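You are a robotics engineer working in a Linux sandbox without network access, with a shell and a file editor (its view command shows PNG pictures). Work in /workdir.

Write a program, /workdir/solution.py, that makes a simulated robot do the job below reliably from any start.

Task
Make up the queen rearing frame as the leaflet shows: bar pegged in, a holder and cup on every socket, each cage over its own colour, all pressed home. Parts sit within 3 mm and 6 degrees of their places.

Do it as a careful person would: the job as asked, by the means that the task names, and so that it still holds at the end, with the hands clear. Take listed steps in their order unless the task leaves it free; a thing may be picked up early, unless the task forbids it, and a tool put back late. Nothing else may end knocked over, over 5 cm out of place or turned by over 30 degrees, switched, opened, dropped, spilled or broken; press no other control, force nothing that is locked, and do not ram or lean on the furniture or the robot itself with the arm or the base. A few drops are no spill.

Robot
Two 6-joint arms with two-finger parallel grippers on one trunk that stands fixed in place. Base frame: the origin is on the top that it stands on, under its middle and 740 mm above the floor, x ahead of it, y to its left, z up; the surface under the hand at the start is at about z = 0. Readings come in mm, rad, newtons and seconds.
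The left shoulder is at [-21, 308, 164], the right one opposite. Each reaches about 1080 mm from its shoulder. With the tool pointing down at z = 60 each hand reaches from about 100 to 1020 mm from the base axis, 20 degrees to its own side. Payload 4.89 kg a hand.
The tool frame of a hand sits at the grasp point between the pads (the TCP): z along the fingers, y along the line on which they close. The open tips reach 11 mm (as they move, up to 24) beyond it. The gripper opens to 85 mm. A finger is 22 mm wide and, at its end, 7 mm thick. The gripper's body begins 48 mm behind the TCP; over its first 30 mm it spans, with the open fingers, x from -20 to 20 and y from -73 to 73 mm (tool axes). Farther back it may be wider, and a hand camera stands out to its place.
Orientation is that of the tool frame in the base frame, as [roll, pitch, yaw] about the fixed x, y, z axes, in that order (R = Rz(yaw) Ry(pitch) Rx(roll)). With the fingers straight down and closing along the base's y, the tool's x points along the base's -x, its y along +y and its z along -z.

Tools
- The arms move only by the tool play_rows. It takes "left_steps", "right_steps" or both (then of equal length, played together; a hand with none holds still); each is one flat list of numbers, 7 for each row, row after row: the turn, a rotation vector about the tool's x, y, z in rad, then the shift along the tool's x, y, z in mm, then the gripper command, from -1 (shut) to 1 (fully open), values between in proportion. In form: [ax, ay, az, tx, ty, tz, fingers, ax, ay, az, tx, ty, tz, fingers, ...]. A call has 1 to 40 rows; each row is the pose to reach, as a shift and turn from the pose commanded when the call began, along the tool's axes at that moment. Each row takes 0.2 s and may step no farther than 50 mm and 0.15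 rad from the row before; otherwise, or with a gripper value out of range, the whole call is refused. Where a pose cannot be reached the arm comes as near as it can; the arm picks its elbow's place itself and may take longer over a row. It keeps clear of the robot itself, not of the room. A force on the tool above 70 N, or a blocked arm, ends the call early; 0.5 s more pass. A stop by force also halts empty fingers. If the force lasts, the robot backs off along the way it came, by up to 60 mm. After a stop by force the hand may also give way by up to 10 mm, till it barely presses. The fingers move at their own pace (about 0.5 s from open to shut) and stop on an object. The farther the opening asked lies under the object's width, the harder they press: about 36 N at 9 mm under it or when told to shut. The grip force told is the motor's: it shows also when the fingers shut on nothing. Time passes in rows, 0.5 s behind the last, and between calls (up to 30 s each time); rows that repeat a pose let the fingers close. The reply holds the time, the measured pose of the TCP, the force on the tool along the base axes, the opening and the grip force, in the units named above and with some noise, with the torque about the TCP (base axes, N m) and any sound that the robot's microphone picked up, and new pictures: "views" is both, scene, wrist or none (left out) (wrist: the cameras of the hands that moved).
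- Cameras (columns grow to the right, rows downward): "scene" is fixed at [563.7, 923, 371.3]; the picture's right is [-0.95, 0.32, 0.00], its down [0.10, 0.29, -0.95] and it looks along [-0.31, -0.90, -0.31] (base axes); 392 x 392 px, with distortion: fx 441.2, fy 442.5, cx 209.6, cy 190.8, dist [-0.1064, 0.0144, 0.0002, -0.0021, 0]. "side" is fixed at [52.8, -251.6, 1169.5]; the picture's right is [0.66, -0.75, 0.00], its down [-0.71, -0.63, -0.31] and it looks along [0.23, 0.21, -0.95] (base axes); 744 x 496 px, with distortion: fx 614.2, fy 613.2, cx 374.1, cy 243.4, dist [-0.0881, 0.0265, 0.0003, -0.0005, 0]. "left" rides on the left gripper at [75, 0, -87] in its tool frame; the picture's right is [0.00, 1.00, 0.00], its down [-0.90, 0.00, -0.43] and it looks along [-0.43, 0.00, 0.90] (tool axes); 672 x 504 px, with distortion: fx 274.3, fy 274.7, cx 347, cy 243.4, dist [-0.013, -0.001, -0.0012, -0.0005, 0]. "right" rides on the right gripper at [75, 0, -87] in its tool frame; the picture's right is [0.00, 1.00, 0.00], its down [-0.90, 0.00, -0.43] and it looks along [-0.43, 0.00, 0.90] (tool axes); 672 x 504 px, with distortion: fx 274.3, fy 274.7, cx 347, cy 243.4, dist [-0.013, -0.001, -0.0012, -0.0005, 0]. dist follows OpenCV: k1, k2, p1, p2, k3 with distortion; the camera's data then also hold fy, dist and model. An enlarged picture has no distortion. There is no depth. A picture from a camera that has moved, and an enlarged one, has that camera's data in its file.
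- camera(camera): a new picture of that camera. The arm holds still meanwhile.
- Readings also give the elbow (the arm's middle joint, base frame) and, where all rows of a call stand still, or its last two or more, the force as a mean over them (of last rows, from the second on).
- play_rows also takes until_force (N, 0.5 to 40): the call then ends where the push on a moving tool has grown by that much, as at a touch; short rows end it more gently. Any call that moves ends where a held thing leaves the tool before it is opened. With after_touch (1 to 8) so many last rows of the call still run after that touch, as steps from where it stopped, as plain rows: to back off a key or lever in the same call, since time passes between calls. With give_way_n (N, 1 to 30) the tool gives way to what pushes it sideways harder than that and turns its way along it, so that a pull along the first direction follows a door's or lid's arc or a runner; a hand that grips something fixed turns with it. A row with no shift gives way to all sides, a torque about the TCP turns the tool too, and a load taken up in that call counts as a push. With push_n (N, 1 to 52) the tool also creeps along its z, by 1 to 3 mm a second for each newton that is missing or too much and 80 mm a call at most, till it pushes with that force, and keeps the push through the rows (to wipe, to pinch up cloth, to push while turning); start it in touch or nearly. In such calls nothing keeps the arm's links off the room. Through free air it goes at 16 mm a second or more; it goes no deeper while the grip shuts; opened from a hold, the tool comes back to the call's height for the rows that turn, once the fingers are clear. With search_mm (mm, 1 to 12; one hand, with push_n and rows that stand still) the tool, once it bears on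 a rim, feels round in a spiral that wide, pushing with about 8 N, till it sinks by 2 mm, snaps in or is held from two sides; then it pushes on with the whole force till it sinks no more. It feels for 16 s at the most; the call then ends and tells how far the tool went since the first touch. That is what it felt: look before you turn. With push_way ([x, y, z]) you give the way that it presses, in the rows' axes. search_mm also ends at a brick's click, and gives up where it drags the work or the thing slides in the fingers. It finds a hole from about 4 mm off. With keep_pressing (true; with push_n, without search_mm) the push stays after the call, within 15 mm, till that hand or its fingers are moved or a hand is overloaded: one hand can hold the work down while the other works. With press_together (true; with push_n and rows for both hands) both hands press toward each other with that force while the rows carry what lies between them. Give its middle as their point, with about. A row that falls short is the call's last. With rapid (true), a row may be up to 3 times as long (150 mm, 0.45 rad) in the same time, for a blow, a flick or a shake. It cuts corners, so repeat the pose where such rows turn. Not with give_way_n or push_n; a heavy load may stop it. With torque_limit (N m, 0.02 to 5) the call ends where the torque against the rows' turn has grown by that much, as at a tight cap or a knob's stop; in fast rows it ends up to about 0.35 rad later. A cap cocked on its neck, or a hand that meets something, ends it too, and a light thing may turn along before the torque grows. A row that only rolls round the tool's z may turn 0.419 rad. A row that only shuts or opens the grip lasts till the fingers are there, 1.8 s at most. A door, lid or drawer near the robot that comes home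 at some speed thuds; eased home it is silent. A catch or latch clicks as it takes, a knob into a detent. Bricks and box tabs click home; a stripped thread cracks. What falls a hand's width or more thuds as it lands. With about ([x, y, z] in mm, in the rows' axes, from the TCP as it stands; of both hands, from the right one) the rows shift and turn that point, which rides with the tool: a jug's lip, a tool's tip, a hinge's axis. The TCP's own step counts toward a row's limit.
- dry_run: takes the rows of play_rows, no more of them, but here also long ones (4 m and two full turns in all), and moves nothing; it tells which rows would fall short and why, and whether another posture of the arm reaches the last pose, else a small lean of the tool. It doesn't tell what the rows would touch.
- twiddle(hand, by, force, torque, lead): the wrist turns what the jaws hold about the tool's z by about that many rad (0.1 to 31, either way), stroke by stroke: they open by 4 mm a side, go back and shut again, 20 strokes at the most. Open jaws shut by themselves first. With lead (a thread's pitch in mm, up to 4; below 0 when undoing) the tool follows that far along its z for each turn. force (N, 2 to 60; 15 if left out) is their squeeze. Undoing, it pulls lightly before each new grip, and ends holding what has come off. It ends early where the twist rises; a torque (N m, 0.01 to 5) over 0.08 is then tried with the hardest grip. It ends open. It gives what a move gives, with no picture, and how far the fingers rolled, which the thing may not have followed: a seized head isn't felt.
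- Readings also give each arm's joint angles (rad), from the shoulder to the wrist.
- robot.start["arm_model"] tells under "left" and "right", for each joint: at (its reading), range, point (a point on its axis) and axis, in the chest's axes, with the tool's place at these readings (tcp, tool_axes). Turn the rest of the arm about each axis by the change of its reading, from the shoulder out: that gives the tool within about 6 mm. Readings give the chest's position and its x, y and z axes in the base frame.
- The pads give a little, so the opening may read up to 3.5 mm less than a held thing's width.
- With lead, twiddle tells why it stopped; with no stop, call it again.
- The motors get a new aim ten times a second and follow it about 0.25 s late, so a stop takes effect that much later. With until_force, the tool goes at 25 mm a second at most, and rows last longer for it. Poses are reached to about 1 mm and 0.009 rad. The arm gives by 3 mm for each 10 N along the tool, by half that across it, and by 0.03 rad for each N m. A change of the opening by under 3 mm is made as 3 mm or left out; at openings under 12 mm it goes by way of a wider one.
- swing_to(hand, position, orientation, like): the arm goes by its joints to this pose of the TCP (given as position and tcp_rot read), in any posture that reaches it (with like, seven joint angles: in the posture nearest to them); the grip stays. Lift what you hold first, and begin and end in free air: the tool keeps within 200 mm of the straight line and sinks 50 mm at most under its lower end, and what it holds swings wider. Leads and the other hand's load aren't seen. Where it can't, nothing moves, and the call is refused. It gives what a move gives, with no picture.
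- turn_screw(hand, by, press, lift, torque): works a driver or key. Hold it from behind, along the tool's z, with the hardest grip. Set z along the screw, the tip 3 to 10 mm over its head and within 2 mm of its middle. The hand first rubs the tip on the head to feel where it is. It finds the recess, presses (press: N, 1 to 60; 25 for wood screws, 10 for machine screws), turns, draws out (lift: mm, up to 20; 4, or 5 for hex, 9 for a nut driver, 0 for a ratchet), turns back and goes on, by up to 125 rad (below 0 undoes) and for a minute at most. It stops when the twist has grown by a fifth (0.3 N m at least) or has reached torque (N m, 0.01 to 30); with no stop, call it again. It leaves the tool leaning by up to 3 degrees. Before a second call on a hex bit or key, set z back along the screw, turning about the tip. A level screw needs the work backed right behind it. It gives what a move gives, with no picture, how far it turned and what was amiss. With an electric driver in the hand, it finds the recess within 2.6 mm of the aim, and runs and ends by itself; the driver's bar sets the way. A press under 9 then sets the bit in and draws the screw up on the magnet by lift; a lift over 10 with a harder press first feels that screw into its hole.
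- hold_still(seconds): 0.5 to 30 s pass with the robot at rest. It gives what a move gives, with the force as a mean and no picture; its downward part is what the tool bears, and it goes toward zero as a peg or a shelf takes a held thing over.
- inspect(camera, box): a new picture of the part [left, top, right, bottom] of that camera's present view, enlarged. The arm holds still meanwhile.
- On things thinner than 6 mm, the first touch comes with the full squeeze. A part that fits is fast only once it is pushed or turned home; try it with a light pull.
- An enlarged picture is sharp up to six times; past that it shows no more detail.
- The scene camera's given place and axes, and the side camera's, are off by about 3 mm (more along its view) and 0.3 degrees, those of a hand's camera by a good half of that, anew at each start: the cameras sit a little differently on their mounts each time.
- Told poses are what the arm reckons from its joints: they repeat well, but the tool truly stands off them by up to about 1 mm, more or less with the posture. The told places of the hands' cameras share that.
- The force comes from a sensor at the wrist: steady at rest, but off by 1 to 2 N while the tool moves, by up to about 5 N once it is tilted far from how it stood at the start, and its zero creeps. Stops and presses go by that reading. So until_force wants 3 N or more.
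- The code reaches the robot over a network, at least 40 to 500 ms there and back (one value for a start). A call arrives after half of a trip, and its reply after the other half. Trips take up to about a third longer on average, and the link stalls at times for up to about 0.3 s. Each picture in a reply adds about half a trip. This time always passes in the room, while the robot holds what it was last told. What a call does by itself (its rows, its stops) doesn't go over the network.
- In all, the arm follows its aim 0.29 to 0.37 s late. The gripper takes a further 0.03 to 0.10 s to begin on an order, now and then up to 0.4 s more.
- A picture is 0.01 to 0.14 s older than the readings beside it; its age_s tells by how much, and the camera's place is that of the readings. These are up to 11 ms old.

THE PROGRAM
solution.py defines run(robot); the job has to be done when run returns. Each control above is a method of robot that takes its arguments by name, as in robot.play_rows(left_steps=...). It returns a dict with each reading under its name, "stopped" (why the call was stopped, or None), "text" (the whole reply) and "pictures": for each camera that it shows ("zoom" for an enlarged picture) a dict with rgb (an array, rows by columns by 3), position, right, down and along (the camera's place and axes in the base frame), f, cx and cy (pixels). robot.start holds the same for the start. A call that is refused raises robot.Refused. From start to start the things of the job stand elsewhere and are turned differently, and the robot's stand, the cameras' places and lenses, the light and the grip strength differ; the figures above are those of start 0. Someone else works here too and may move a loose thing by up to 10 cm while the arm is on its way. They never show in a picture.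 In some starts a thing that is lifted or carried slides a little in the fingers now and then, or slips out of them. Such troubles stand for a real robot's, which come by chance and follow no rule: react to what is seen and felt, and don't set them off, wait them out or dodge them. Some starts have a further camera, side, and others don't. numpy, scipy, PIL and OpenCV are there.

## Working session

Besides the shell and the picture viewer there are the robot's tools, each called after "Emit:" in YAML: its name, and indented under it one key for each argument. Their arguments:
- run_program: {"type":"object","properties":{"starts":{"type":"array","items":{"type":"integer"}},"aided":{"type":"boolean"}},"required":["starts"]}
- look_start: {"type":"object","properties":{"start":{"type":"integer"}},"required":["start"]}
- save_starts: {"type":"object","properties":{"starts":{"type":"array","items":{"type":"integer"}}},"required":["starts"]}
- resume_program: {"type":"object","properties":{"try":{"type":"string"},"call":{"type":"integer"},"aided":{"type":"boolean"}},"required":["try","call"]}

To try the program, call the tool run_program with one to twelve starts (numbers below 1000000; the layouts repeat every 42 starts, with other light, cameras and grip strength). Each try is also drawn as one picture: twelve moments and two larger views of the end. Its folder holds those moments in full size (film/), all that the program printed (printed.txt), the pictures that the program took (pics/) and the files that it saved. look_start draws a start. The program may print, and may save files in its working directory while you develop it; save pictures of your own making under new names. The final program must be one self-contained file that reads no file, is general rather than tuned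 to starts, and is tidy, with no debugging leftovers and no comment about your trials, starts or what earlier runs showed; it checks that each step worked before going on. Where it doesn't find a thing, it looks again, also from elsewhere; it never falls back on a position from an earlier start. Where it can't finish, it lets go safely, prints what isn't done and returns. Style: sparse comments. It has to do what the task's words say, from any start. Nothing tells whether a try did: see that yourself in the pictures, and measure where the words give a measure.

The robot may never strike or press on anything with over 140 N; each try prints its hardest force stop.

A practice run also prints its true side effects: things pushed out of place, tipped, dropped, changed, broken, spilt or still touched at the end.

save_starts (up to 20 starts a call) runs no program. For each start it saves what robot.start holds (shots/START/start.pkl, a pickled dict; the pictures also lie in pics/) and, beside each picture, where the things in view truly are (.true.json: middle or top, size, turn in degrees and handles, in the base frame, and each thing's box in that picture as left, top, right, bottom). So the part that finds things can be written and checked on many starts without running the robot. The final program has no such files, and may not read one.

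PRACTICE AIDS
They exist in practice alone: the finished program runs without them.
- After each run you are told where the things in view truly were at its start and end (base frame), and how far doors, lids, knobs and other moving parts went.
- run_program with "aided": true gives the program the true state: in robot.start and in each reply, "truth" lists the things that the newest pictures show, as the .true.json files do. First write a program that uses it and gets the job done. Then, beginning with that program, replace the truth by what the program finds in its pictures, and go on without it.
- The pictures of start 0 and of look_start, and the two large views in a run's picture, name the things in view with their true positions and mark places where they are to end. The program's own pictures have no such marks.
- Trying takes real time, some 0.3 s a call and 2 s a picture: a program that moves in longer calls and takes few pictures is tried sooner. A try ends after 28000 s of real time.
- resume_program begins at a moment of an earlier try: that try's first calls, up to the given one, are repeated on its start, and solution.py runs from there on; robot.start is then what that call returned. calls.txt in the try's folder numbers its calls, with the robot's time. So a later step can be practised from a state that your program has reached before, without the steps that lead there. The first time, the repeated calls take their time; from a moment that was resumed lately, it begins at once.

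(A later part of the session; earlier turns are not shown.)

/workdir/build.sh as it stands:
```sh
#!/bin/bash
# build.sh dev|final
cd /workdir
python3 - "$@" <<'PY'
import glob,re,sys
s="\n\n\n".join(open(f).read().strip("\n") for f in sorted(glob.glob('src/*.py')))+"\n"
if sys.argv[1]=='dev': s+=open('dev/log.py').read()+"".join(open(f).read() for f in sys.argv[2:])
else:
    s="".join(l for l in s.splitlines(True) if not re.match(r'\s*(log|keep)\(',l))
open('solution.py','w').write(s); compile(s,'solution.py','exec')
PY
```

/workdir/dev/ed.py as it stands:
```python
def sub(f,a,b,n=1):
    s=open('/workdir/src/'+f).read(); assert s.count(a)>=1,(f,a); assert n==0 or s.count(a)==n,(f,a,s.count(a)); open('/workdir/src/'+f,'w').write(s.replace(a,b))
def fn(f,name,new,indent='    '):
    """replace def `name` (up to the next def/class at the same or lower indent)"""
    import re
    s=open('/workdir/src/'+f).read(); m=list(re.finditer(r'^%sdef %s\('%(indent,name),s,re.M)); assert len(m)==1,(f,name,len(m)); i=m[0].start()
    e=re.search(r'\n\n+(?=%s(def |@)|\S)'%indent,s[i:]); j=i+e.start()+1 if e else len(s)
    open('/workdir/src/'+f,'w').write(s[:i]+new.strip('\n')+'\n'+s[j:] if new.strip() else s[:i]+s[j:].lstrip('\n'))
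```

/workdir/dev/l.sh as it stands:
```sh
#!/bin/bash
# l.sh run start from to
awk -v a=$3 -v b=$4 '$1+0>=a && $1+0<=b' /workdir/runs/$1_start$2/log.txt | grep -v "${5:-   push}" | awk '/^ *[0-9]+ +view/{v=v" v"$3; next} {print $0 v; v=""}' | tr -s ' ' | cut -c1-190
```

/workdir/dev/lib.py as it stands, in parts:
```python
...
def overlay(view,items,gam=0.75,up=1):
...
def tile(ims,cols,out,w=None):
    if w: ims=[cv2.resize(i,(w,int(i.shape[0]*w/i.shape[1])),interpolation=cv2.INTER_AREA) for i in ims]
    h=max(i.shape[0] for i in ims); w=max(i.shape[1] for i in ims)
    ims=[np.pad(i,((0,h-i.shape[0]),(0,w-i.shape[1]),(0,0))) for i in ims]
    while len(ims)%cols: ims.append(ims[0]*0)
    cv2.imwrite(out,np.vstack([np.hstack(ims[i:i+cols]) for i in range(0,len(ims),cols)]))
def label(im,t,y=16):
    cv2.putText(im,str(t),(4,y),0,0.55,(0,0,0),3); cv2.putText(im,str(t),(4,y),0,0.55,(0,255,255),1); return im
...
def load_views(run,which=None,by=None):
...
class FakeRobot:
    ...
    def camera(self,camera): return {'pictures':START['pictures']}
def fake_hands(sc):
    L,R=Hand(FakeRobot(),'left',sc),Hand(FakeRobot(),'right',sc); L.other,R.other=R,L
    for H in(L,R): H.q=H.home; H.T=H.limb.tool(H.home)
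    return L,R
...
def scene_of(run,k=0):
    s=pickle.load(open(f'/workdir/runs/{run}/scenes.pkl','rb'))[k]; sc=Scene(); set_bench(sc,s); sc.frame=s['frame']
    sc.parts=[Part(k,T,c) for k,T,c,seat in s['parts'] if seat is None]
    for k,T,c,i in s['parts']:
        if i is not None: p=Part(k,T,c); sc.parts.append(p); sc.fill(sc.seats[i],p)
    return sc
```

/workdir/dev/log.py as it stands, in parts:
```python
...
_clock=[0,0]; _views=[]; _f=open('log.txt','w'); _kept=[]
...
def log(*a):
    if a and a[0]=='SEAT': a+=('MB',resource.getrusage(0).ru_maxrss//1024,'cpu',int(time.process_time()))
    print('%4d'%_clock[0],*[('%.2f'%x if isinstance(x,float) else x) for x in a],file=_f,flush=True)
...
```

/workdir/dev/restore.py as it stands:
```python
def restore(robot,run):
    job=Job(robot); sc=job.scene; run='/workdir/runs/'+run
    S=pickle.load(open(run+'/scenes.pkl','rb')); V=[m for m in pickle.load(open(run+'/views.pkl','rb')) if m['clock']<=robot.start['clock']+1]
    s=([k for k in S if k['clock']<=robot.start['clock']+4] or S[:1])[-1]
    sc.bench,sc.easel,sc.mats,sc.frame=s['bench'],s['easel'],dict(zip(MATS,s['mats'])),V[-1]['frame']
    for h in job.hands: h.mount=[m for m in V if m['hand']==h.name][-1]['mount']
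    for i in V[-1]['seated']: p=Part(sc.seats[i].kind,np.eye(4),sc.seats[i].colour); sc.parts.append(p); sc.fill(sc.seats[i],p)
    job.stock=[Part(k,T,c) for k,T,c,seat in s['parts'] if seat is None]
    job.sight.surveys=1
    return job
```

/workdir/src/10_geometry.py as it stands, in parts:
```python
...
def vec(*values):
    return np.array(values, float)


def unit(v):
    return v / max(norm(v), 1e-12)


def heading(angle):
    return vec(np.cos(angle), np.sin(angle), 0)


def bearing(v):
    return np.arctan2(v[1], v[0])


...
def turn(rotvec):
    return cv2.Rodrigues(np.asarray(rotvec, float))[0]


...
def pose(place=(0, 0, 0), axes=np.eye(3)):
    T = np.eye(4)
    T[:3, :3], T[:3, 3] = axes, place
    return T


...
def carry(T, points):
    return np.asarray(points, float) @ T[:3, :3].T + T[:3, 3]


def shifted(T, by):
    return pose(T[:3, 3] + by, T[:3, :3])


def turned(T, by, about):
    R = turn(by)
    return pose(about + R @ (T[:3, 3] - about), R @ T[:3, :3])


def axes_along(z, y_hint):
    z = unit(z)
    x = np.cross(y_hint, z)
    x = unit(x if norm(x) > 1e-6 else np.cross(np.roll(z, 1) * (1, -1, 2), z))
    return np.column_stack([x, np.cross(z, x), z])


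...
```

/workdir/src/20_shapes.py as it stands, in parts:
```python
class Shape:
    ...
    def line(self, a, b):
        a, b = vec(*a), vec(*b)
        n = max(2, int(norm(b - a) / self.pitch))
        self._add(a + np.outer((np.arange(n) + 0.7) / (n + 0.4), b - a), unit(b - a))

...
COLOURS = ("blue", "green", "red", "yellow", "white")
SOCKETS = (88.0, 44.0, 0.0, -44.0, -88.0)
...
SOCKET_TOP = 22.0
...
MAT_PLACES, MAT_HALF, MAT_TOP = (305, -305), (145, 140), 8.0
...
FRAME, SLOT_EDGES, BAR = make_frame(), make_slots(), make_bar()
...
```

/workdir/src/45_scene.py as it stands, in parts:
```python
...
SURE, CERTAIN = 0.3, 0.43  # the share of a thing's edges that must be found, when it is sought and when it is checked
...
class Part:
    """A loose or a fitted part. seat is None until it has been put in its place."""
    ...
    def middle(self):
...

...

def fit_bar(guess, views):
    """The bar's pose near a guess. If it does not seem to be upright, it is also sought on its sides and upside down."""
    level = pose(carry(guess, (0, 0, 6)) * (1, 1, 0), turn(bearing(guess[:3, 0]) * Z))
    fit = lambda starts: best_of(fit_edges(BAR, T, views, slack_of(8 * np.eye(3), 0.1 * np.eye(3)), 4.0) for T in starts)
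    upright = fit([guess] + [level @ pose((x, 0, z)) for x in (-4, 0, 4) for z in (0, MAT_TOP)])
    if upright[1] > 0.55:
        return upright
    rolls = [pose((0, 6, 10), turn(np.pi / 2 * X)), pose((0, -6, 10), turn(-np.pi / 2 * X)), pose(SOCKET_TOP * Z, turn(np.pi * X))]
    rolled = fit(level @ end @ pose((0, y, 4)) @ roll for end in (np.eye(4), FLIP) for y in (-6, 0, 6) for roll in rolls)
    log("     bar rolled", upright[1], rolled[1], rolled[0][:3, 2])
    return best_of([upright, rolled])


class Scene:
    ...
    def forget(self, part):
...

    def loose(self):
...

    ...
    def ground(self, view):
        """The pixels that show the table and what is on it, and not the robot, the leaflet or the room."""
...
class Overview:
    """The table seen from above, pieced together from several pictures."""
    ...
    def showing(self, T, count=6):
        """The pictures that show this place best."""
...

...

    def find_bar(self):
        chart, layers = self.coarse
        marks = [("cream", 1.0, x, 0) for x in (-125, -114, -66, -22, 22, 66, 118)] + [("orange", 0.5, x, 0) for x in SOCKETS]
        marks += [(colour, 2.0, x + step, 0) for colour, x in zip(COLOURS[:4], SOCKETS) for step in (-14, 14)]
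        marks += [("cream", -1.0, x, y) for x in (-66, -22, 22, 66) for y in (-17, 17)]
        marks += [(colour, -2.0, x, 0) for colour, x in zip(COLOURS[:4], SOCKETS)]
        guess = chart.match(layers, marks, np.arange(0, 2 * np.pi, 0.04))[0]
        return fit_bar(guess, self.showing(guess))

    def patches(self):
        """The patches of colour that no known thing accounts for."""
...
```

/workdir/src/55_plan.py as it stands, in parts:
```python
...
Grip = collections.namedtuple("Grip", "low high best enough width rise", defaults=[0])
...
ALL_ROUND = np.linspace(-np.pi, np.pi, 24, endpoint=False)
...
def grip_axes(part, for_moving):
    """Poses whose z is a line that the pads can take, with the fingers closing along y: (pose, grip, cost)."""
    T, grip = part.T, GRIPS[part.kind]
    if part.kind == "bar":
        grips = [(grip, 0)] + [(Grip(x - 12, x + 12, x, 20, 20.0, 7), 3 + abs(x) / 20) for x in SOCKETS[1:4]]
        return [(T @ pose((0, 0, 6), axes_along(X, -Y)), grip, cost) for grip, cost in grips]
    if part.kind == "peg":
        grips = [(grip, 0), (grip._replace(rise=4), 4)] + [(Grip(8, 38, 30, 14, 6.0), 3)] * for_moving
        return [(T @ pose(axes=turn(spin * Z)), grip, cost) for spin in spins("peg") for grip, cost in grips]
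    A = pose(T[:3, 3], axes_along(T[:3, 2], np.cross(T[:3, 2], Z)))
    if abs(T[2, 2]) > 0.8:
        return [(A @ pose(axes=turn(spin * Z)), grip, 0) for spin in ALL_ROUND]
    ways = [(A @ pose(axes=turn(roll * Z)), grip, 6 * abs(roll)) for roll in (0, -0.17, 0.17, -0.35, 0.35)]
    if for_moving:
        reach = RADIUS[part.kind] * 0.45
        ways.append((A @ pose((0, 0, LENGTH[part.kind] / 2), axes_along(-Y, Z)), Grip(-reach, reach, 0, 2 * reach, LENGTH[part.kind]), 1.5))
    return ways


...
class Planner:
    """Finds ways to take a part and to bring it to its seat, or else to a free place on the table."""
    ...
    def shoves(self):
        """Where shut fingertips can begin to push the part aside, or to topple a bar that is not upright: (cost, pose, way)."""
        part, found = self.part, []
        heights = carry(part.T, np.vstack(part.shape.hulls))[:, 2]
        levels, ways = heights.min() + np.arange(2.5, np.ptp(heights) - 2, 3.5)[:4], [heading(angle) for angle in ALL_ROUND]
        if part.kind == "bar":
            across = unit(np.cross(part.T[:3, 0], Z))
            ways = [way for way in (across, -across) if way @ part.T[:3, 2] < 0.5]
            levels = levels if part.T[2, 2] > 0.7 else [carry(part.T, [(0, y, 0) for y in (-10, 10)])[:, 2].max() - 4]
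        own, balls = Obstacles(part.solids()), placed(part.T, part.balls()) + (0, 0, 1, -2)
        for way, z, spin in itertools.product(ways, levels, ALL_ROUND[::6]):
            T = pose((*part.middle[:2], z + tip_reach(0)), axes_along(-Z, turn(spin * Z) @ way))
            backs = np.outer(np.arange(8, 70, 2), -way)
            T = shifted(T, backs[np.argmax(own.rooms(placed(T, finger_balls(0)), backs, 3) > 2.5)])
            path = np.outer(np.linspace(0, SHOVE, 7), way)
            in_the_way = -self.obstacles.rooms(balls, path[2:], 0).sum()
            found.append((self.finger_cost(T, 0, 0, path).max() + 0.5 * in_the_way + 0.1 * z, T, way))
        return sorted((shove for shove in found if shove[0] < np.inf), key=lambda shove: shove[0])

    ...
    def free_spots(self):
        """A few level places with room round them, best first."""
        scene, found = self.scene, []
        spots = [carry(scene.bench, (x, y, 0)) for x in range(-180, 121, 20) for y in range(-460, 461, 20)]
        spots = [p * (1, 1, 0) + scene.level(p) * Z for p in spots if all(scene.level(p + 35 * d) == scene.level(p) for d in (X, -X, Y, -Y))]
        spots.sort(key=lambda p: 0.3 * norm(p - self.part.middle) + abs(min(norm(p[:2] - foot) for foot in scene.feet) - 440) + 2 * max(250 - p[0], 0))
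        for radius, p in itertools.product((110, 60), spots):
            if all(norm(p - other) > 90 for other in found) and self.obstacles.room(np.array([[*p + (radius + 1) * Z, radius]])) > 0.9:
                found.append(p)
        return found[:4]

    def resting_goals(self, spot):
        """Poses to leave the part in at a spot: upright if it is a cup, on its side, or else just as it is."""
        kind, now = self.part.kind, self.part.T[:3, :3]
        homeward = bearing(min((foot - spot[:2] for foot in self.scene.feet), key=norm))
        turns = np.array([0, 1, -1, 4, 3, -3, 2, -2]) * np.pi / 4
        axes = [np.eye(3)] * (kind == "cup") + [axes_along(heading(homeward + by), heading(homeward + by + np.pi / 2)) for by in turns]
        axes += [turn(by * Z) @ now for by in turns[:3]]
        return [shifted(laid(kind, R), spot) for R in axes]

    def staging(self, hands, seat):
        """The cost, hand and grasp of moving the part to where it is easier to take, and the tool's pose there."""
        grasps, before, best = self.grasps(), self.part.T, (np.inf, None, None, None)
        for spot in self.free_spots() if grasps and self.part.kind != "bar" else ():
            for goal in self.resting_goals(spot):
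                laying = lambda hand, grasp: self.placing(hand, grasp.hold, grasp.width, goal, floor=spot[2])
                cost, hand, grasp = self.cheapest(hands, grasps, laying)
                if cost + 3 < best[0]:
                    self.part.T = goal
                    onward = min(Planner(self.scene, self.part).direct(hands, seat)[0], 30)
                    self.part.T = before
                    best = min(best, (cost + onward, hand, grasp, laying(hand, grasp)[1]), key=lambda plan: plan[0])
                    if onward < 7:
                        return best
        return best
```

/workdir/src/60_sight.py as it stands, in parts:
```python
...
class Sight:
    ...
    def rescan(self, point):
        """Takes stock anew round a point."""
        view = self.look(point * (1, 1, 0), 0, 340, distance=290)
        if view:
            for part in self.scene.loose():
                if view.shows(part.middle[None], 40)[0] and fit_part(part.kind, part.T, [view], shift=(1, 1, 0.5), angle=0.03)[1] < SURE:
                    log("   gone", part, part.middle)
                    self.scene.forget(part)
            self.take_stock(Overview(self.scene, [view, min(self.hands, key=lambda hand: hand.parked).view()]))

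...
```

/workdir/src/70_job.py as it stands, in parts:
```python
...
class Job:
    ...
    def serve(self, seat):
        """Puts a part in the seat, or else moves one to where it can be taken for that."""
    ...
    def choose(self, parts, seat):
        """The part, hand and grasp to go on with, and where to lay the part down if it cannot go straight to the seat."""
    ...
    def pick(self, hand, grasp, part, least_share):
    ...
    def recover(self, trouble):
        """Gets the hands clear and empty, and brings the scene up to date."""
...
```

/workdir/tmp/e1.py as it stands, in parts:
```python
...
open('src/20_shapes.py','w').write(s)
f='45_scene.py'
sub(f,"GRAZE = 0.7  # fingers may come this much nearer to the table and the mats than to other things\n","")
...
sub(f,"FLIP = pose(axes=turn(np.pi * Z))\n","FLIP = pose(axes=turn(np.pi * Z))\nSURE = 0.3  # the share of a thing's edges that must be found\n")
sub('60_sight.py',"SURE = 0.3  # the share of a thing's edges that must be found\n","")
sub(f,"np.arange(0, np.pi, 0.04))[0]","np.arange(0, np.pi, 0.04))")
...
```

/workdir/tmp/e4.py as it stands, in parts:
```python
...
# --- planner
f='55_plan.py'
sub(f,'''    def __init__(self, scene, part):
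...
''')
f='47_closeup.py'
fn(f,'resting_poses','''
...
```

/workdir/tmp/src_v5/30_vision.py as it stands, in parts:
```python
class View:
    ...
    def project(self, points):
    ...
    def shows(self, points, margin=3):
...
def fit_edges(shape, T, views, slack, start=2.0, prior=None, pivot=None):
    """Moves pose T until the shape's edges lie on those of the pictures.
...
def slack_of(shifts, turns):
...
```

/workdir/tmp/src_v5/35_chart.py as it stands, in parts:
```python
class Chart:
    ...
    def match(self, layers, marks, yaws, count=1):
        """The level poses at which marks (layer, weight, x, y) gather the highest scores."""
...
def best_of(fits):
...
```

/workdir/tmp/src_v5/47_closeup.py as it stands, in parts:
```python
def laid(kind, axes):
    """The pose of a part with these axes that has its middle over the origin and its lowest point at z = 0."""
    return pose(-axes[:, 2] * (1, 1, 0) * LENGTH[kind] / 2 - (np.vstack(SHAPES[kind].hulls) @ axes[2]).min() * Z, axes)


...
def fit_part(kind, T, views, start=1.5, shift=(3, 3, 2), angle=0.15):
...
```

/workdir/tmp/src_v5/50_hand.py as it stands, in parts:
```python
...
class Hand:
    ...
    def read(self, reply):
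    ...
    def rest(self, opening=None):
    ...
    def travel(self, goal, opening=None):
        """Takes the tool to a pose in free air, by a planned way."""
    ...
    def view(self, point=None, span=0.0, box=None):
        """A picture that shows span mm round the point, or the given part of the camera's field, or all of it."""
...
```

```bash
cd /workdir && sed -n 1,75p src/30_vision.py; cat > dev/e44.py <<'E'
def truth(robot,name):
    r=robot.camera(camera='side'); return [(t['centre'],t.get('tilt'),t.get('turn',t.get('yaw'))) for t in r.get('truth',[]) if t['name']==name]
def tries(job,seat,until):
    for i in range(5):
        try:
            if until(): return
            seat.tries=1; job.serve(seat)
        except Setback as e: log('SETBACK',e); job.recover(e)
def run(robot):
    job=restore(robot,RUN); sc=job.scene; sc.parts+=job.stock; seat=sc.seats[0]
    bar=lambda:next((p for p in sc.parts if p.kind=='bar'),None)
    for roll,up in((1.15,40),(1.15,100),(1.15,160),(0.8,130),(1.15,70),(0.9,200)):
        part,h,g,_=job.choose([bar()],seat); job.pick(h,g,part,0.4)
        T=shifted(turned(g.T,roll*g.T[:3,0],carry(part.T,(0,0,6))),up*Z+(vec(420,250,0)-part.T[:3,3])*(1,1,0))
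        try: h.travel(shifted(T,50*Z)); h.line(T,8,until_force=5)
        except Setback as e:
            log('tilt failed',e)
            T=shifted(turned(g.T,-roll*g.T[:3,0],carry(part.T,(0,0,6))),up*Z+(vec(420,250,0)-part.T[:3,3])*(1,1,0))
            try: h.travel(shifted(T,50*Z)); h.line(T,8,until_force=5)
            except Setback as e: job.recover(e); continue
        h.held=None; h.rest(85); h.line(shifted(h.T,-50*h.T[:3,2]+30*Z),10); sc.forget(part)
        log('TRUE',truth(robot,'cell bar'),'call',_clock[1])
        job.sight.rescan(T[:3,3])
        tries(job,seat,lambda:bar() and bar().T[2,2]>0.9); log('TRUE after',truth(robot,'cell bar'))
RUN='041_start29'
E
./build.sh dev dev/restore.py dev/e44.py
```

```text
class View:
    """One picture with its camera. tool is the hand's pose then, and mount corrects the camera's place on it."""

    def __init__(self, picture, tool=np.eye(4), mount=np.eye(4), blinds=(), robot=()):
        self.f, self.centre = picture["f"], vec(picture["cx"], picture["cy"])
        self.rgb, self.tool, self.blinds, self.robot = picture["rgb"], tool, list(blinds), robot
        if "dist" in picture:
            ideal = np.array([[self.f, 0, self.centre[0]], [0, self.f, self.centre[1]], [0, 0, 1]])
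            lens = ideal.copy()
            lens[1, 1] = picture.get("fy", self.f)
            self.rgb = cv2.undistort(self.rgb, lens, np.array(picture["dist"], float), None, ideal)
        self.told = pose(picture["position"], axes_along(picture["along"], picture["down"]))
        self.size = vec(self.rgb.shape[1], self.rgb.shape[0])
        self.remount(mount)

    def tones(self):
        return cv2.GaussianBlur((60000 * np.linspace(0, 1, 256) ** 0.6).astype("u2")[self.rgb], (0, 0), 0.9)

    def remount(self, mount):
        self.camera = self.tool @ mount @ inverse(self.tool) @ self.told
        self.eye, self.axes = self.camera[:3, 3], self.camera[:3, :3]

    def behind(self, shape, T):
        """The same picture, with one more thing in it that hides others."""
        view = copy.copy(self)
        view.tones, view.blinds = self.tones, self.blinds + [(shape, T)]
        return view

    def project(self, points):
        local = (points - self.eye) @ self.axes
        depth = np.maximum(local[..., 2], 1.0)
        return self.centre + self.f * local[..., :2] / depth[..., None], depth

    def on_level(self, pixel, z):
        ray = self.axes @ vec(*(np.asarray(pixel) - self.centre) / self.f, 1)
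        return self.eye + ray * (z - self.eye[2]) / ray[2]

    def shows(self, points, margin=3):
        pixels, depth = self.project(points)
        seen = (depth > 20) & (pixels > margin).all(1) & (pixels < self.size - 1 - margin).all(1)
        for shape, T in self.blinds:
            back = inverse(T)
            seen[seen] = ~shape.hides(carry(back, points[seen]), carry(back, self.eye))
        return seen

    def edges(self, shape, T):
        points, tangents = shape.edges(carry(inverse(T), self.eye))
        points, tangents = carry(T, points), tangents @ T[:3, :3].T
        seen = self.shows(points)
        points, tangents = points[seen], tangents[seen]
        pixels, depth = self.project(points)
        along = self.project(points + 0.1 * tangents)[0] - pixels
        length = norm(along, axis=1)
        keep = length * depth > 0.025 * self.f
        along = along[keep] / length[keep, None]
        return points[keep], pixels[keep], along[:, ::-1] * (1, -1), depth[keep]

    def nearest_edges(self, pixels, normals, reach):
        """For each pixel, the way along its normal to the likeliest edge, and that edge's strength (0 to 1)."""
        steps = np.arange(-np.ceil(2 * reach) - 2, np.ceil(2 * reach) + 3)
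        grid = pixels[:, None] + steps[:, None] * normals[:, None]
        profile = 0
        for aside in (-2, 0, 2):
            at = (grid + aside * normals[:, None, ::-1] * (1, -1)).astype("f4")
            profile = profile + cv2.remap(self.tones, at, None, cv2.INTER_LINEAR, borderMode=cv2.BORDER_REPLICATE) / 60000
        slope = norm(profile[:, 2:] - profile[:, :-2], axis=2) / 3
        left, middle, right = slope[:, :-2], slope[:, 1:-1], slope[:, 2:]
        offsets = steps[2:-2] + 0.5 * (left - right) / np.minimum(left - 2 * middle + right, -1e-6)
        strength = np.where((middle >= left) & (middle > right), middle ** 2 / (middle ** 2 + 0.05 ** 2), 0)
        best = np.arange(len(pixels)), (strength * np.exp(-0.5 * (steps[2:-2] / reach) ** 2)).argmax(1)
        return np.where(strength[best] > 0, offsets[best], 0), strength[best]


def edge_terms(shape, T, view, reach):
```

Emit:
resume_program:
  try: "041_start29"
  call: 143
  aided: true

```text
start 29: the program crashed; ended at 703 s after 201 calls; force stops 0; side effects: none; picture: runs/045_start29/film.png
truly, at the start (base frame, mm): rearing frame middle [320.0, -120.0, 41.0], turned -90.0 degrees; cell bar middle [441.0, 292.0, 19.0], turned 62.0 degrees; locking peg middle [258.0, 103.0, 17.0], turned 39.0 degrees; locking peg middle [421.0, 120.0, 15.0], turned 116.0 degrees; cell cup middle [252.0, -359.0, 17.0], turned -67.0 degrees; cell cup middle [325.0, -451.0, 17.0], turned -14.0 degrees; cell cup middle [288.0, -356.0, 17.0], turned 90.0 degrees; cell cup middle [417.0, -441.0, 17.0], turned 57.0 degrees; cell cup middle [297.0, -417.0, 17.0], turned -39.0 degrees; cup holder middle [65.0, 275.0, 8.0], turned -32.0 degrees; queen cage middle [277.0, -554.0, 20.0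], turned 3.0 degrees; queen cage middle [460.0, -368.0, 20.0], turned 176.0 degrees; cup holder middle [188.0, 6.0, 8.0], turned 149.0 degrees; queen cage middle [422.0, -151.0, 12.0], turned 89.0 degrees; cup holder middle [194.0, 178.0, 16.0], turned 180.0 degrees; queen cage middle [275.0, -501.0, 20.0], turned -13.0 degrees
truly, at the end (base frame, mm): rearing frame middle [320.0, -120.0, 41.0], turned -90.0 degrees; cell bar middle [450.0, 234.0, 18.0], turned 57.0 degrees; locking peg middle [258.0, 103.0, 17.0], turned 39.0 degrees; locking peg middle [421.0, 120.0, 15.0], turned 116.0 degrees; cell cup middle [252.0, -359.0, 17.0], turned -67.0 degrees; cell cup middle [325.0, -451.0, 17.0], turned -14.0 degrees; cell cup middle [288.0, -356.0, 17.0], turned 90.0 degrees; cell cup middle [417.0, -441.0, 17.0], turned 57.0 degrees; cell cup middle [297.0, -417.0, 17.0], turned -39.0 degrees; cup holder middle [65.0, 275.0, 8.0], turned -32.0 degrees; queen cage middle [277.0, -554.0, 20.0], turned 3.0 degrees; cup holder middle [168.0, 263.0, 8.0], turned -130.0 degrees; queen cage middle [460.0, -368.0, 20.0], turned 176.0 degrees; cup holder middle [188.0, 6.0, 8.0], turned 149.0 degrees; queen cage middle [422.0, -151.0, 12.0], turned 89.0 degrees; cup holder middle [194.0, 176.0, 16.0], turned -94.0 degrees
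Traceback (most recent call last):
  File "solution.py", line 2332, in run
    part,h,g,_=job.choose([bar()],seat); job.pick(h,g,part,0.4)
                                         ~~~~~~~~^^^^^^^^^^^^^^
  File "solution.py", line 1972, in pick
    log("   pick", part, part.middle, part.T[:3, 2], hand.name, "tool", grasp.T[:3, 2], "hold", grasp.hold[:3, 2], grasp.hold[:3, 3], "open", grasp.opening - grasp.width, "short", grasp.short)
                         ^^^^^^^^^^^
AttributeError: 'NoneType' object has no attribute 'middle'
```

```bash
cd /workdir && dev/l.sh 045 29 0 9999 "follow\|grip\|push\|direct\|pick" | cut -c1-170
```

```text
 332 TRUE [([421.0, 250.0, 19.0], 0, 63.0)] call 18
 335 bar [420.4 250.2 6.9] [0. 0. 1.] 0.69 v2 v3
 347 bar [420.1 250.5 7.2] [ 0. -0. 1.] v4 v5
 347 TRUE after [([421.0, 250.0, 19.0], 0, 63.0)]
 388 TRUE [([418.0, 252.0, 19.0], 0, 64.0)] call 44
 392 bar [416.4 252.6 6.8] [ 0.1 -0.1 1. ] 0.67 v8 v9
 404 bar [417.8 252.2 7.8] [ 0. -0. 1.] v10 v11
 404 TRUE after [([418.0, 252.0, 19.0], 0, 64.0)]
 444 HEARD thud
 446 TRUE [([441.0, 247.0, 18.0], 90, 75.0)] call 70
 450 bar rolled 0.30 0.71 [ 1. -0.3 0. ] v14 v15
 450 bar [429.9 249.6 17.3] [ 1. -0.3 0. ] 0.71
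 463 bar [430. 249.8 18.1] [ 1. -0.3 0. ] v16 v17
 463 staging inf
 463 SHOVE bar [440.6 246.9 18.1] ('left', array([461.8, 241.1, 47.9]), array([-1. , 0.3, -0. ]))
 484 SETBACK the bar lay where the fingers could not take it
 489 bar rolled 0.32 0.64 [ 1. -0.3 -0. ] v18 v19
 489 bar [405.2 256.7 17.7] [ 1. -0.3 -0. ] 0.64
 496 bar [405.3 256.5 18.1] [ 1. -0.3 -0. ] v20 v21
 496 staging inf
 496 SHOVE bar [415.9 253.7 17.9] ('left', array([437.2, 248. , 47.9]), array([-1. , 0.3, 0. ]))
 510 SETBACK the bar lay where the fingers could not take it
 514 bar rolled 0.25 0.48 [-0.1 0. -1. ] v22 v23
 514 bar [389.8 287.2 24.8] [-0.1 0. -1. ] 0.48
 525 bar rolled 0.41 0.40 [ 1. -0.2 0. ] v24 v25
 525 bar [390.5 288.4 26.6] [ 0.1 -0. -1. ]
 533 patch orange [422. 345.] 37 [('cup', 0.17, 0.27), ('peg', 0.14, 0.03)] v26 v27
 540 patch orange [411. 301.] 41 [('cup', 0.17, 0.39), ('peg', 0.11, 0.06)] v28 v29
 547 patch orange [401. 258.] 39 [('cup', 0.25, 0.36), ('peg', 0.17, 0.03)] v30 v31
 554 patch orange [390. 214.] 35 [('cup', 0.3, 0.26), ('peg', 0.15, 0.03)] v32 v33
 561 patch orange [379. 171.] 34 [('cup', 0.26, 0.41), ('peg', 0.16, 0.04)] v34 v35
 568 patch white [356. 140.] 98 [('holder', 0.25, 0.66), ('cage', 0.0, 0.0)] v36 v37
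 568 staging inf
 568 SHOVE bar [391. 288.2 15.6] ('left', array([369.7, 293.5, 46.9]), array([ 1. , -0.2, 0. ]))
 587 SETBACK the bar lay where the fingers could not take it
 591 bar rolled 0.28 0.61 [ 0.1 0. -1. ] v38 v39
 591 bar [414. 278.7 16.9] [ 0.1 0. -1. ] 0.61
 601 bar rolled 0.36 0.44 [-0. 0. -1.] v40 v41
 601 bar [414.8 280.7 27.2] [-0. 0. -1.]
 601 staging inf
 601 SHOVE bar [414.5 280.8 16.2] ('left', array([395.7, 287.7, 47.2]), array([ 0.9, -0.3, 0. ]))
 618 SETBACK the bar lay where the fingers could not take it
 622 bar rolled 0.27 0.62 [ 0.1 -0. -1. ] v42 v43
 622 bar [437.6 267.2 21.4] [ 0.1 -0. -1. ] 0.62
 632 bar rolled 0.29 0.44 [-0. 0. -1.] v44 v45
 632 bar [438.1 267.5 27.4] [-0. 0. -1.]
 641 patch white [368. 137.] 47 [('holder', 0.2, 0.68), ('cage', 0.0, 0.0)] v46 v47
 641 staging inf
 641 SHOVE bar [437.8 267.7 16.4] ('left', array([420. , 276.8, 47.5]), array([ 0.9, -0.5, 0. ]))
 654 SETBACK the bar lay where the fingers could not take it
 658 bar rolled 0.26 0.63 [ 0. -0. -1.] v48 v49
 658 bar [459.5 251.8 13.2] [ 0. -0. -1.] 0.63
 667 bar rolled 0.28 0.44 [-0.8 0.5 -0. ] v50 v51
 667 bar [461.9 251.4 17.7] [-0.8 0.5 -0. ]
 676 patch orange [505. 303.] 43 [('cup', 0.24, 0.34), ('peg', 0.13, 0.03)] v52 v53
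 682 patch orange [481. 267.] 50 [('cup', 0.25, 0.5), ('peg', 0.2, 0.06)] v54 v55
 688 patch orange [457. 229.] 49 [('cup', 0.3, 0.48), ('peg', 0.11, 0.09)] v56 v57
 695 patch orange [432. 192.] 51 [('cup', 0.28, 0.46), ('peg', 0.13, 0.09)] v58 v59
 701 patch orange [408. 154.] 43 [('cup', 0.31, 0.52), ('peg', 0.13, 0.05)] v60 v61
 701 -> cup [407.6 157.5 13.4] [0.6 0.8 0. ]
 701 TRUE after [([450.0, 234.0, 18.0], 90, 57.0)]
 701 staging inf
```

```bash
cd /workdir && cat > tmp/s.py <<'E'
exec(open('/workdir/dev/lib.py').read())
V=load_views('runs/'+sys.argv[1],[int(a) for a in sys.argv[2:]])
tile([label(overlay(v,[],0.7),v.number) for v in V],3,'tmp/a.png',500)
E
python3 tmp/s.py 045_start29 16 17 20 22 24 25 40 41 51
```

```text
(no output)
```

View /workdir/tmp/a.png

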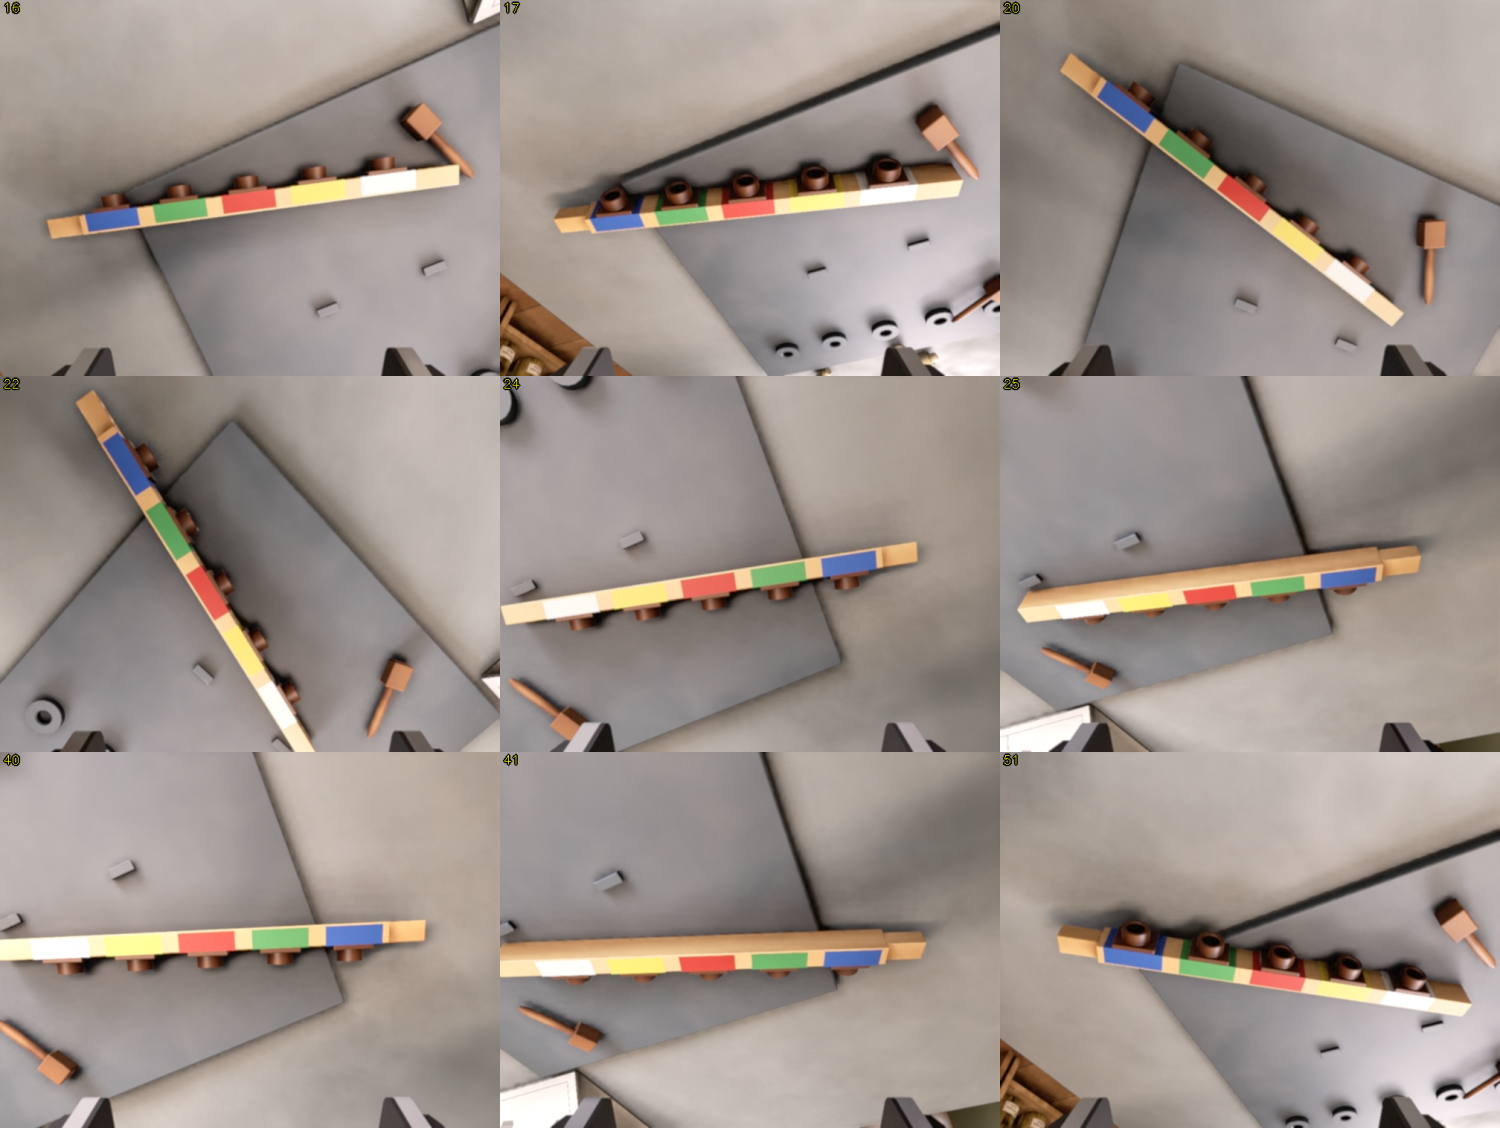

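```bash
cd /workdir && cat > tmp/p.py <<'E'
exec(open('/workdir/dev/ed.py').read())
fn('45_scene.py','fit_bar','''
def fit_bar(guess, views):
    """The bar's pose near a guess. If it does not seem to be upright, it is also sought on its sides."""
    fit = lambda starts: best_of(fit_edges(BAR, T, views, slack_of(8 * np.eye(3), 0.1 * np.eye(3)), 4.0) for T in starts)
    level = pose(carry(guess, (0, 0, 6)) * (1, 1, 0), turn(bearing(guess[:3, 0]) * Z))
    best = fit([guess] + [level @ pose((x, 0, z)) for x in (-4, 0, 4) for z in (0, MAT_TOP)])
    if best[1] < 0.55:
        sides = [pose((0, 6 * side, 14), turn(side * np.pi / 2 * X)) for side in (1, -1)]
        best = best_of([best, fit(level @ shifted(side, vec(x, y, 0)) for x in (-6, 0, 6) for y in (-8, -4, 0, 4, 8) for side in sides)])
    return best
''','')
fn('45_scene.py','find_bar','''
    def find_bar(self):
        chart, layers = self.coarse
        marks = [("cream", 1.0, x, 0) for x in (-125, -114, -66, -22, 22, 66, 118)]
        marks += [(colour, 2.0, x + step, 0) for colour, x in zip(COLOURS[:4], SOCKETS) for step in (-14, 14)]
        marks += [("cream", -1.0, x, y) for x in (-66, -22, 22, 66) for y in (-17, 17)]
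        sockets = [("orange", 0.5, x, 0) for x in SOCKETS] + [(colour, -2.0, x, 0) for colour, x in zip(COLOURS[:4], SOCKETS)]
        guesses = [chart.match(layers, marks + more, np.arange(0, 2 * np.pi, 0.04))[0] for more in (sockets, [])]
        return best_of(fit_bar(guess, self.showing(guess)) for guess in guesses)
''')
sub('55_plan.py','''        return [(T @ pose((0, 0, 6), axes_along(X, -Y)), grip, cost) for grip, cost in grips]
''','''        ways = [(T @ pose((0, 0, 6), axes_along(X, -Y)), grip, cost) for grip, cost in grips]
        return ways + [(T @ pose((0, 0, 11), axes_along(X, way)), Grip(-8, 8, 0, 16, SOCKET_TOP, 3), 0) for way in (Z, -Z)] * for_moving
''')
sub('55_plan.py','''        levels, ways = heights.min() + np.arange(2.5, np.ptp(heights) - 2, 3.5)[:4], [heading(angle) for angle in ALL_ROUND]
        if part.kind == "bar":
            across = unit(np.cross(part.T[:3, 0], Z))
            ways = [way for way in (across, -across) if way @ part.T[:3, 2] < 0.5]
            levels = levels if part.T[2, 2] > 0.7 else [carry(part.T, [(0, y, 0) for y in (-10, 10)])[:, 2].max() - 4]
''','''        levels = heights.min() + np.arange(2.5, np.ptp(heights) - 2, 3.5)[:4]
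        ways = map(heading, bearing(part.T[:3, 0]) + ALL_ROUND[6::12] if part.kind == "bar" else ALL_ROUND)
''')
sub('55_plan.py','''        kind, now = self.part.kind, self.part.T[:3, :3]
''','''        kind, now = self.part.kind, self.part.T[:3, :3]
        if kind == "bar":
            return [shifted(laid(kind, turn(roll * np.cross(now[:, 2], Z)) @ now), spot) for roll in (1.0, 0.85)]
''')
sub('55_plan.py','''"""Poses to leave the part in at a spot: upright if it is a cup, on its side, or else just as it is."""''','''"""Poses to leave the part in at a spot. A bar on its side is rolled so far that it falls upright."""''')
sub('55_plan.py','''        for spot in self.free_spots() if grasps and self.part.kind != "bar" else ():''','''        for spot in self.free_spots() if grasps else ():''')
sub('55_plan.py','''        scene, found = self.scene, []
''','''        scene, found = self.scene, []
        if self.part.kind == "bar":
            return [self.part.middle - 10 * Z + by * self.part.T[:3, 2] for by in (0, 20, -20) if self.part.T[2, 2] < 0.7]
''')
sub('55_plan.py','"""A few level places with room round them, best first."""','"""A few level places with room round them, best first. The bar is only turned over where it lies."""')
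sub('47_closeup.py','LENGTH[kind] / 2 - (np','LENGTH.get(kind, 0) / 2 - (np')
sub('60_sight.py','''            for part in self.scene.loose():
                if view.shows(part.middle[None], 40)[0] and fit_part(part.kind, part.T, [view], shift=(1, 1, 0.5), angle=0.03)[1] < SURE:
''','''            ground = self.scene.ground(view)
            in_sight = lambda point: view.shows(point[None], 40)[0] and ground[tuple(view.project(point)[0].astype(int)[::-1])]
            for part in self.scene.loose():
                if in_sight(part.middle) and fit_part(part.kind, part.T, [view], shift=(1, 1, 0.5), angle=0.03)[1] < SURE:
''')
E
python3 tmp/p.py; cat > tmp/t52.py <<'E'
exec(open('/workdir/dev/lib.py').read())
import time
sc=scene_of('041_start29',0); H=fake_hands(sc); sc.parts=[p for p in sc.parts if p.kind!='bar']
for n in (2,8,14,18,22,38,42,48):
    V=load_views('runs/045_start29',range(n,n+4)); t=time.time()
    T,s=Overview(sc,V[:2]).find_bar(); T2,s2=fit_bar(T,V[2:]); print(n,T[:3,3],T[:3,2],round(s,2),'|',T2[:3,3],T2[:3,2],round(s2,2),round(time.time()-t,1))
    if n>8:
        p=Part('bar',T2); sc.parts.append(p); t=time.time(); c,h,g,R=Planner(sc,p).staging(H,sc.seats[0]); print('    ',c,h and (h.name,g.T[:3,3],g.T[:3,2],R[:3,3],R[:3,2],(R@g.hold)[:3,2]),time.time()-t); sc.forget(p)
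E
python3 tmp/t52.py
```

```text
2 [420.39 250.15   6.85] [0. 0. 1.] 0.69 | [420.12 250.52   7.24] [ 0.02 -0.01  1.  ] 0.68 3.4
8 [416.36 252.64   6.8 ] [ 0.13 -0.05  0.99] 0.67 | [417.75 252.24   7.76] [ 0.01 -0.01  1.  ] 0.67 3.4
14 [429.94 249.61  17.34] [ 0.96 -0.26  0.04] 0.71 | [429.99 249.76  18.13] [ 0.96 -0.26  0.  ] 0.68 9.6
     13.898956290077844 ('left', array([438.37, 238.8 ,  35.68]), array([ 0.13,  0.48, -0.87]), array([413.37, 245.62,  42.69]), array([ 0.76,  0.31, -0.57]), array([ 0.64, -0.17,  0.75])) 4.885549306869507
18 [404.79 256.74  17.85] [ 0.96 -0.25 -0.07] 0.65 | [404.85 256.45  18.16] [ 0.97 -0.26 -0.05] 0.7 10.3
     12.98571326228191 ('left', array([414.34, 245.3 ,  37.09]), array([ 0.08,  0.49, -0.87]), array([387.98, 252.27,  43.44]), array([ 0.73,  0.32, -0.61]), array([ 0.68, -0.18,  0.71])) 3.5146431922912598
22 [381.12 263.23  17.91] [ 0.97 -0.24 -0.03] 0.66 | [381.24 262.83  17.67] [ 0.97 -0.24  0.01] 0.75 10.0
     13.864151548251094 ('left', array([389.81, 252.13,  36.29]), array([ 0.13,  0.48, -0.87]), array([402.72, 248.92,  42.39]), array([ 0.76,  0.33, -0.57]), array([ 0.64, -0.16,  0.76])) 3.0029215812683105
38 [396.39 259.7   16.95] [ 0.94 -0.35  0.05] 0.77 | [396.78 259.37  17.34] [ 0.94 -0.35  0.04] 0.75 9.7
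     15.757840801292723 ('left', array([409.88, 264.98,  35.48]), array([-0.22, -0.67, -0.71]), array([404.11, 267.11,  42.55]), array([ 0.27, -0.85, -0.45]), array([ 0.59, -0.22,  0.77])) 1.577589511871338
42 [418.52 251.21  16.82] [ 0.89 -0.46  0.05] 0.77 | [419.08 251.38  17.47] [ 0.89 -0.46  0.04] 0.75 9.6
     16.156102043001617 ('left', array([432.44, 254.77,  36.52]), array([-0.26, -0.56, -0.79]), array([426.37, 257.89,  42.17]), array([ 0.26, -0.83, -0.5 ]), array([ 0.56, -0.29,  0.77])) 4.650653839111328
48 [439.86 240.37  16.99] [ 0.84 -0.55  0.06] 0.77 | [439.88 240.45  17.27] [ 0.84 -0.55  0.  ] 0.7 9.3
     20.263068076219163 ('left', array([454.16, 242.28,  36.84]), array([-0.27, -0.42, -0.87]), array([431.22, 257.3 ,  41.8 ]), array([ 0.27, -0.78, -0.57]), array([ 0.55, -0.36,  0.75])) 4.69460129737854
```

```bash
cd /workdir && awk '$2>442 && $2<450' runs/045_start29/calls.txt; cat > dev/e45.py <<'E'
def truth(robot,name):
    r=robot.camera(camera='side'); return [(t['centre'],t.get('tilt'),t.get('turn',t.get('yaw'))) for t in r.get('truth',[]) if t['name']==name]
def run(robot):
    job=restore(robot,RUN,294); sc=job.scene; sc.parts+=[p for p in job.stock if p.kind!='bar']; seat=sc.seats[0]
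    job.sight.rescan(vec(420,250,0))
    for i in range(5):
        try:
            if seat.part: break
            seat.tries=1; job.serve(seat)
        except Setback as e: log('SETBACK',e); job.recover(e)
        log('TRUE',truth(robot,'cell bar'))
RUN='041_start29'
E
python3 - <<'E'
s=open('/workdir/dev/restore.py').read()
s=s.replace("def restore(robot,run):","def restore(robot,run,clock=None):\n    clock=clock or robot.start['clock']").replace("<=robot.start['clock']","<=clock")
open('/workdir/dev/restore.py','w').write(s)
E
./build.sh dev dev/restore.py dev/e45.py
```

```text
217 442.6 s play_rows
218 444.4 s play_rows
219 446.8 s play_rows
220 446.8 s camera
```

Emit:
resume_program:
  try: "045_start29"
  call: 219
  aided: true

```text
start 29: the program ran to its end; ended at 565 s after 70 calls; force stops 0; side effects: none; picture: runs/046_start29/film.png
truly, at the start (base frame, mm): rearing frame middle [320.0, -120.0, 41.0], turned -90.0 degrees; cell bar middle [441.0, 292.0, 19.0], turned 62.0 degrees; locking peg middle [258.0, 103.0, 17.0], turned 39.0 degrees; locking peg middle [421.0, 120.0, 15.0], turned 116.0 degrees; cell cup middle [252.0, -359.0, 17.0], turned -67.0 degrees; cell cup middle [325.0, -451.0, 17.0], turned -14.0 degrees; cell cup middle [288.0, -356.0, 17.0], turned 90.0 degrees; cell cup middle [417.0, -441.0, 17.0], turned 57.0 degrees; cell cup middle [297.0, -417.0, 17.0], turned -39.0 degrees; cup holder middle [65.0, 275.0, 8.0], turned -32.0 degrees; queen cage middle [277.0, -554.0, 20.0], turned 3.0 degrees; queen cage middle [460.0, -368.0, 20.0], turned 176.0 degrees; cup holder middle [188.0, 6.0, 8.0], turned 149.0 degrees; queen cage middle [422.0, -151.0, 12.0], turned 89.0 degrees; cup holder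 middle [194.0, 178.0, 16.0], turned 180.0 degrees; queen cage middle [275.0, -501.0, 20.0], turned -13.0 degrees
truly, at the end (base frame, mm): rearing frame middle [320.0, -121.0, 41.0], turned -90.0 degrees; cell bar middle [319.0, -120.0, 61.0], turned -90.0 degrees; locking peg middle [258.0, 103.0, 17.0], turned 39.0 degrees; locking peg middle [421.0, 120.0, 15.0], turned 116.0 degrees; cell cup middle [252.0, -359.0, 17.0], turned -67.0 degrees; cell cup middle [325.0, -451.0, 17.0], turned -14.0 degrees; cell cup middle [288.0, -356.0, 17.0], turned 90.0 degrees; cell cup middle [417.0, -441.0, 17.0], turned 57.0 degrees; cell cup middle [297.0, -417.0, 17.0], turned -39.0 degrees; cup holder middle [65.0, 275.0, 8.0], turned -32.0 degrees; queen cage middle [277.0, -554.0, 20.0], turned 3.0 degrees; cup holder middle [168.0, 263.0, 8.0], turned -130.0 degrees; queen cage middle [460.0, -368.0, 20.0], turned 176.0 degrees; cup holder middle [188.0, 6.0, 8.0], turned 149.0 degrees; queen cage middle [422.0, -151.0, 12.0], turned 89.0 degrees; cup holder middle [194.0, 176.0, 16.0], turned -94.0 degrees
```

```bash
cd /workdir && dev/l.sh 046 29 0 9999 "zzz" | cut -c1-170 | head -70
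```

```text
 450 bar [437. 241.1 6.6] [ 0. -0. 1.] 0.69 v0 v1
 463 bar [437.1 241.6 7.3] [ 0. -0. 1.] v2 v3
 470 patch white [394. -4.] 114 [('holder', 0.0, 0.0), ('cage', 0.0, 0.0)] v4 v5
 470 direct 2.62
 470 pick bar [437.2 241.6 18.2] [ 0. -0. 1.] left tool [-0. 0. -1.] hold [-0. -0. -1.] [-2.5 0. 26.8] open 9.00 short 0
 480 follow [-0.3 -0.4 0.1] 0.10 0.66 v6
 486 follow [0.4 0.1 0.1] 0.20 0.64 v7
 494 grip [-0. -0. -0.] 19.80 [-0.1 -0.3 0.5]
 504 in hand [-0.3 -0.2 0.7] -0.20 0.62 v8
 504 wide [-0.3 -0.2 0.7] -0.20 0.72
 504 frame [0.3 0.7 0.3] -0.17 0.74 v9
 512 in hand [ 0.3 -0.1 0. ] 0.10 0.58 v10
 512 wide [ 0.3 -0.1 0. ] 0.10 0.68
 522 bar [-0.5 0.4 0.9] [-0.1 0.3 0.5]
 525 bar [-0.2 2. 0.4] [ 0.1 0.6 -0.3]
 529 bar [-1.1 3.5 1.6] [ 0.3 -0.5 0.2]
 531 bar [-0.3 0.6 0.8] [-0.1 -0.4 -0.2]
 531 push 22.80 [-0.3 0.6 0.8] 19.80 
 533 push 19.10 [-0.3 0.5 0.9] 19.80 
 534 push 14.90 [-0.2 0.3 0.8] 19.80 
 536 push 10.80 [-0.4 0.9 0.8] 19.80 
 538 push 7.00 [-0.3 0.2 0.7] 19.80 
 539 push 3.00 [-0.8 -0.3 0.9] 19.80 
 541 push -0.20 [-1. 0.1 2.4] 19.80 
 549 frame [-0.2 -0.1 0.4] 0.02 0.91 v11
 549 stands [ 0.9 -0.5 -1.3] [-0.2 -0.1 -0. ] 0.73
 554 push 12.20 [0. 0. 0.] 0.00 
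 556 push 8.40 [0.6 0.6 0.5] 0.00 
 557 push 4.20 [1.2 0.8 0.9] 0.00 
 559 push 2.60 [-0.6 1.6 6.9] 0.00 
 561 push 2.60 [-2.5 2.3 12.5] 0.00 
 562 PRESS bar -0.40 12.50 
 564 TRUE [([319.0, -120.0, 61.0], 0, -90.0)]
```

```bash
cd /workdir && sed -i 's/for roll,up in(.*/for roll,up in((1.15,160),(1.15,170),(1.15,150),(1.1,185),(1.15,165),(1.0,200)):/; s/^        part,h,g,_=job.choose/        if not bar(): break\n        part,h,g,_=job.choose/' dev/e44.py && ./build.sh dev dev/restore.py dev/e44.py
```

```text
(no output)
```

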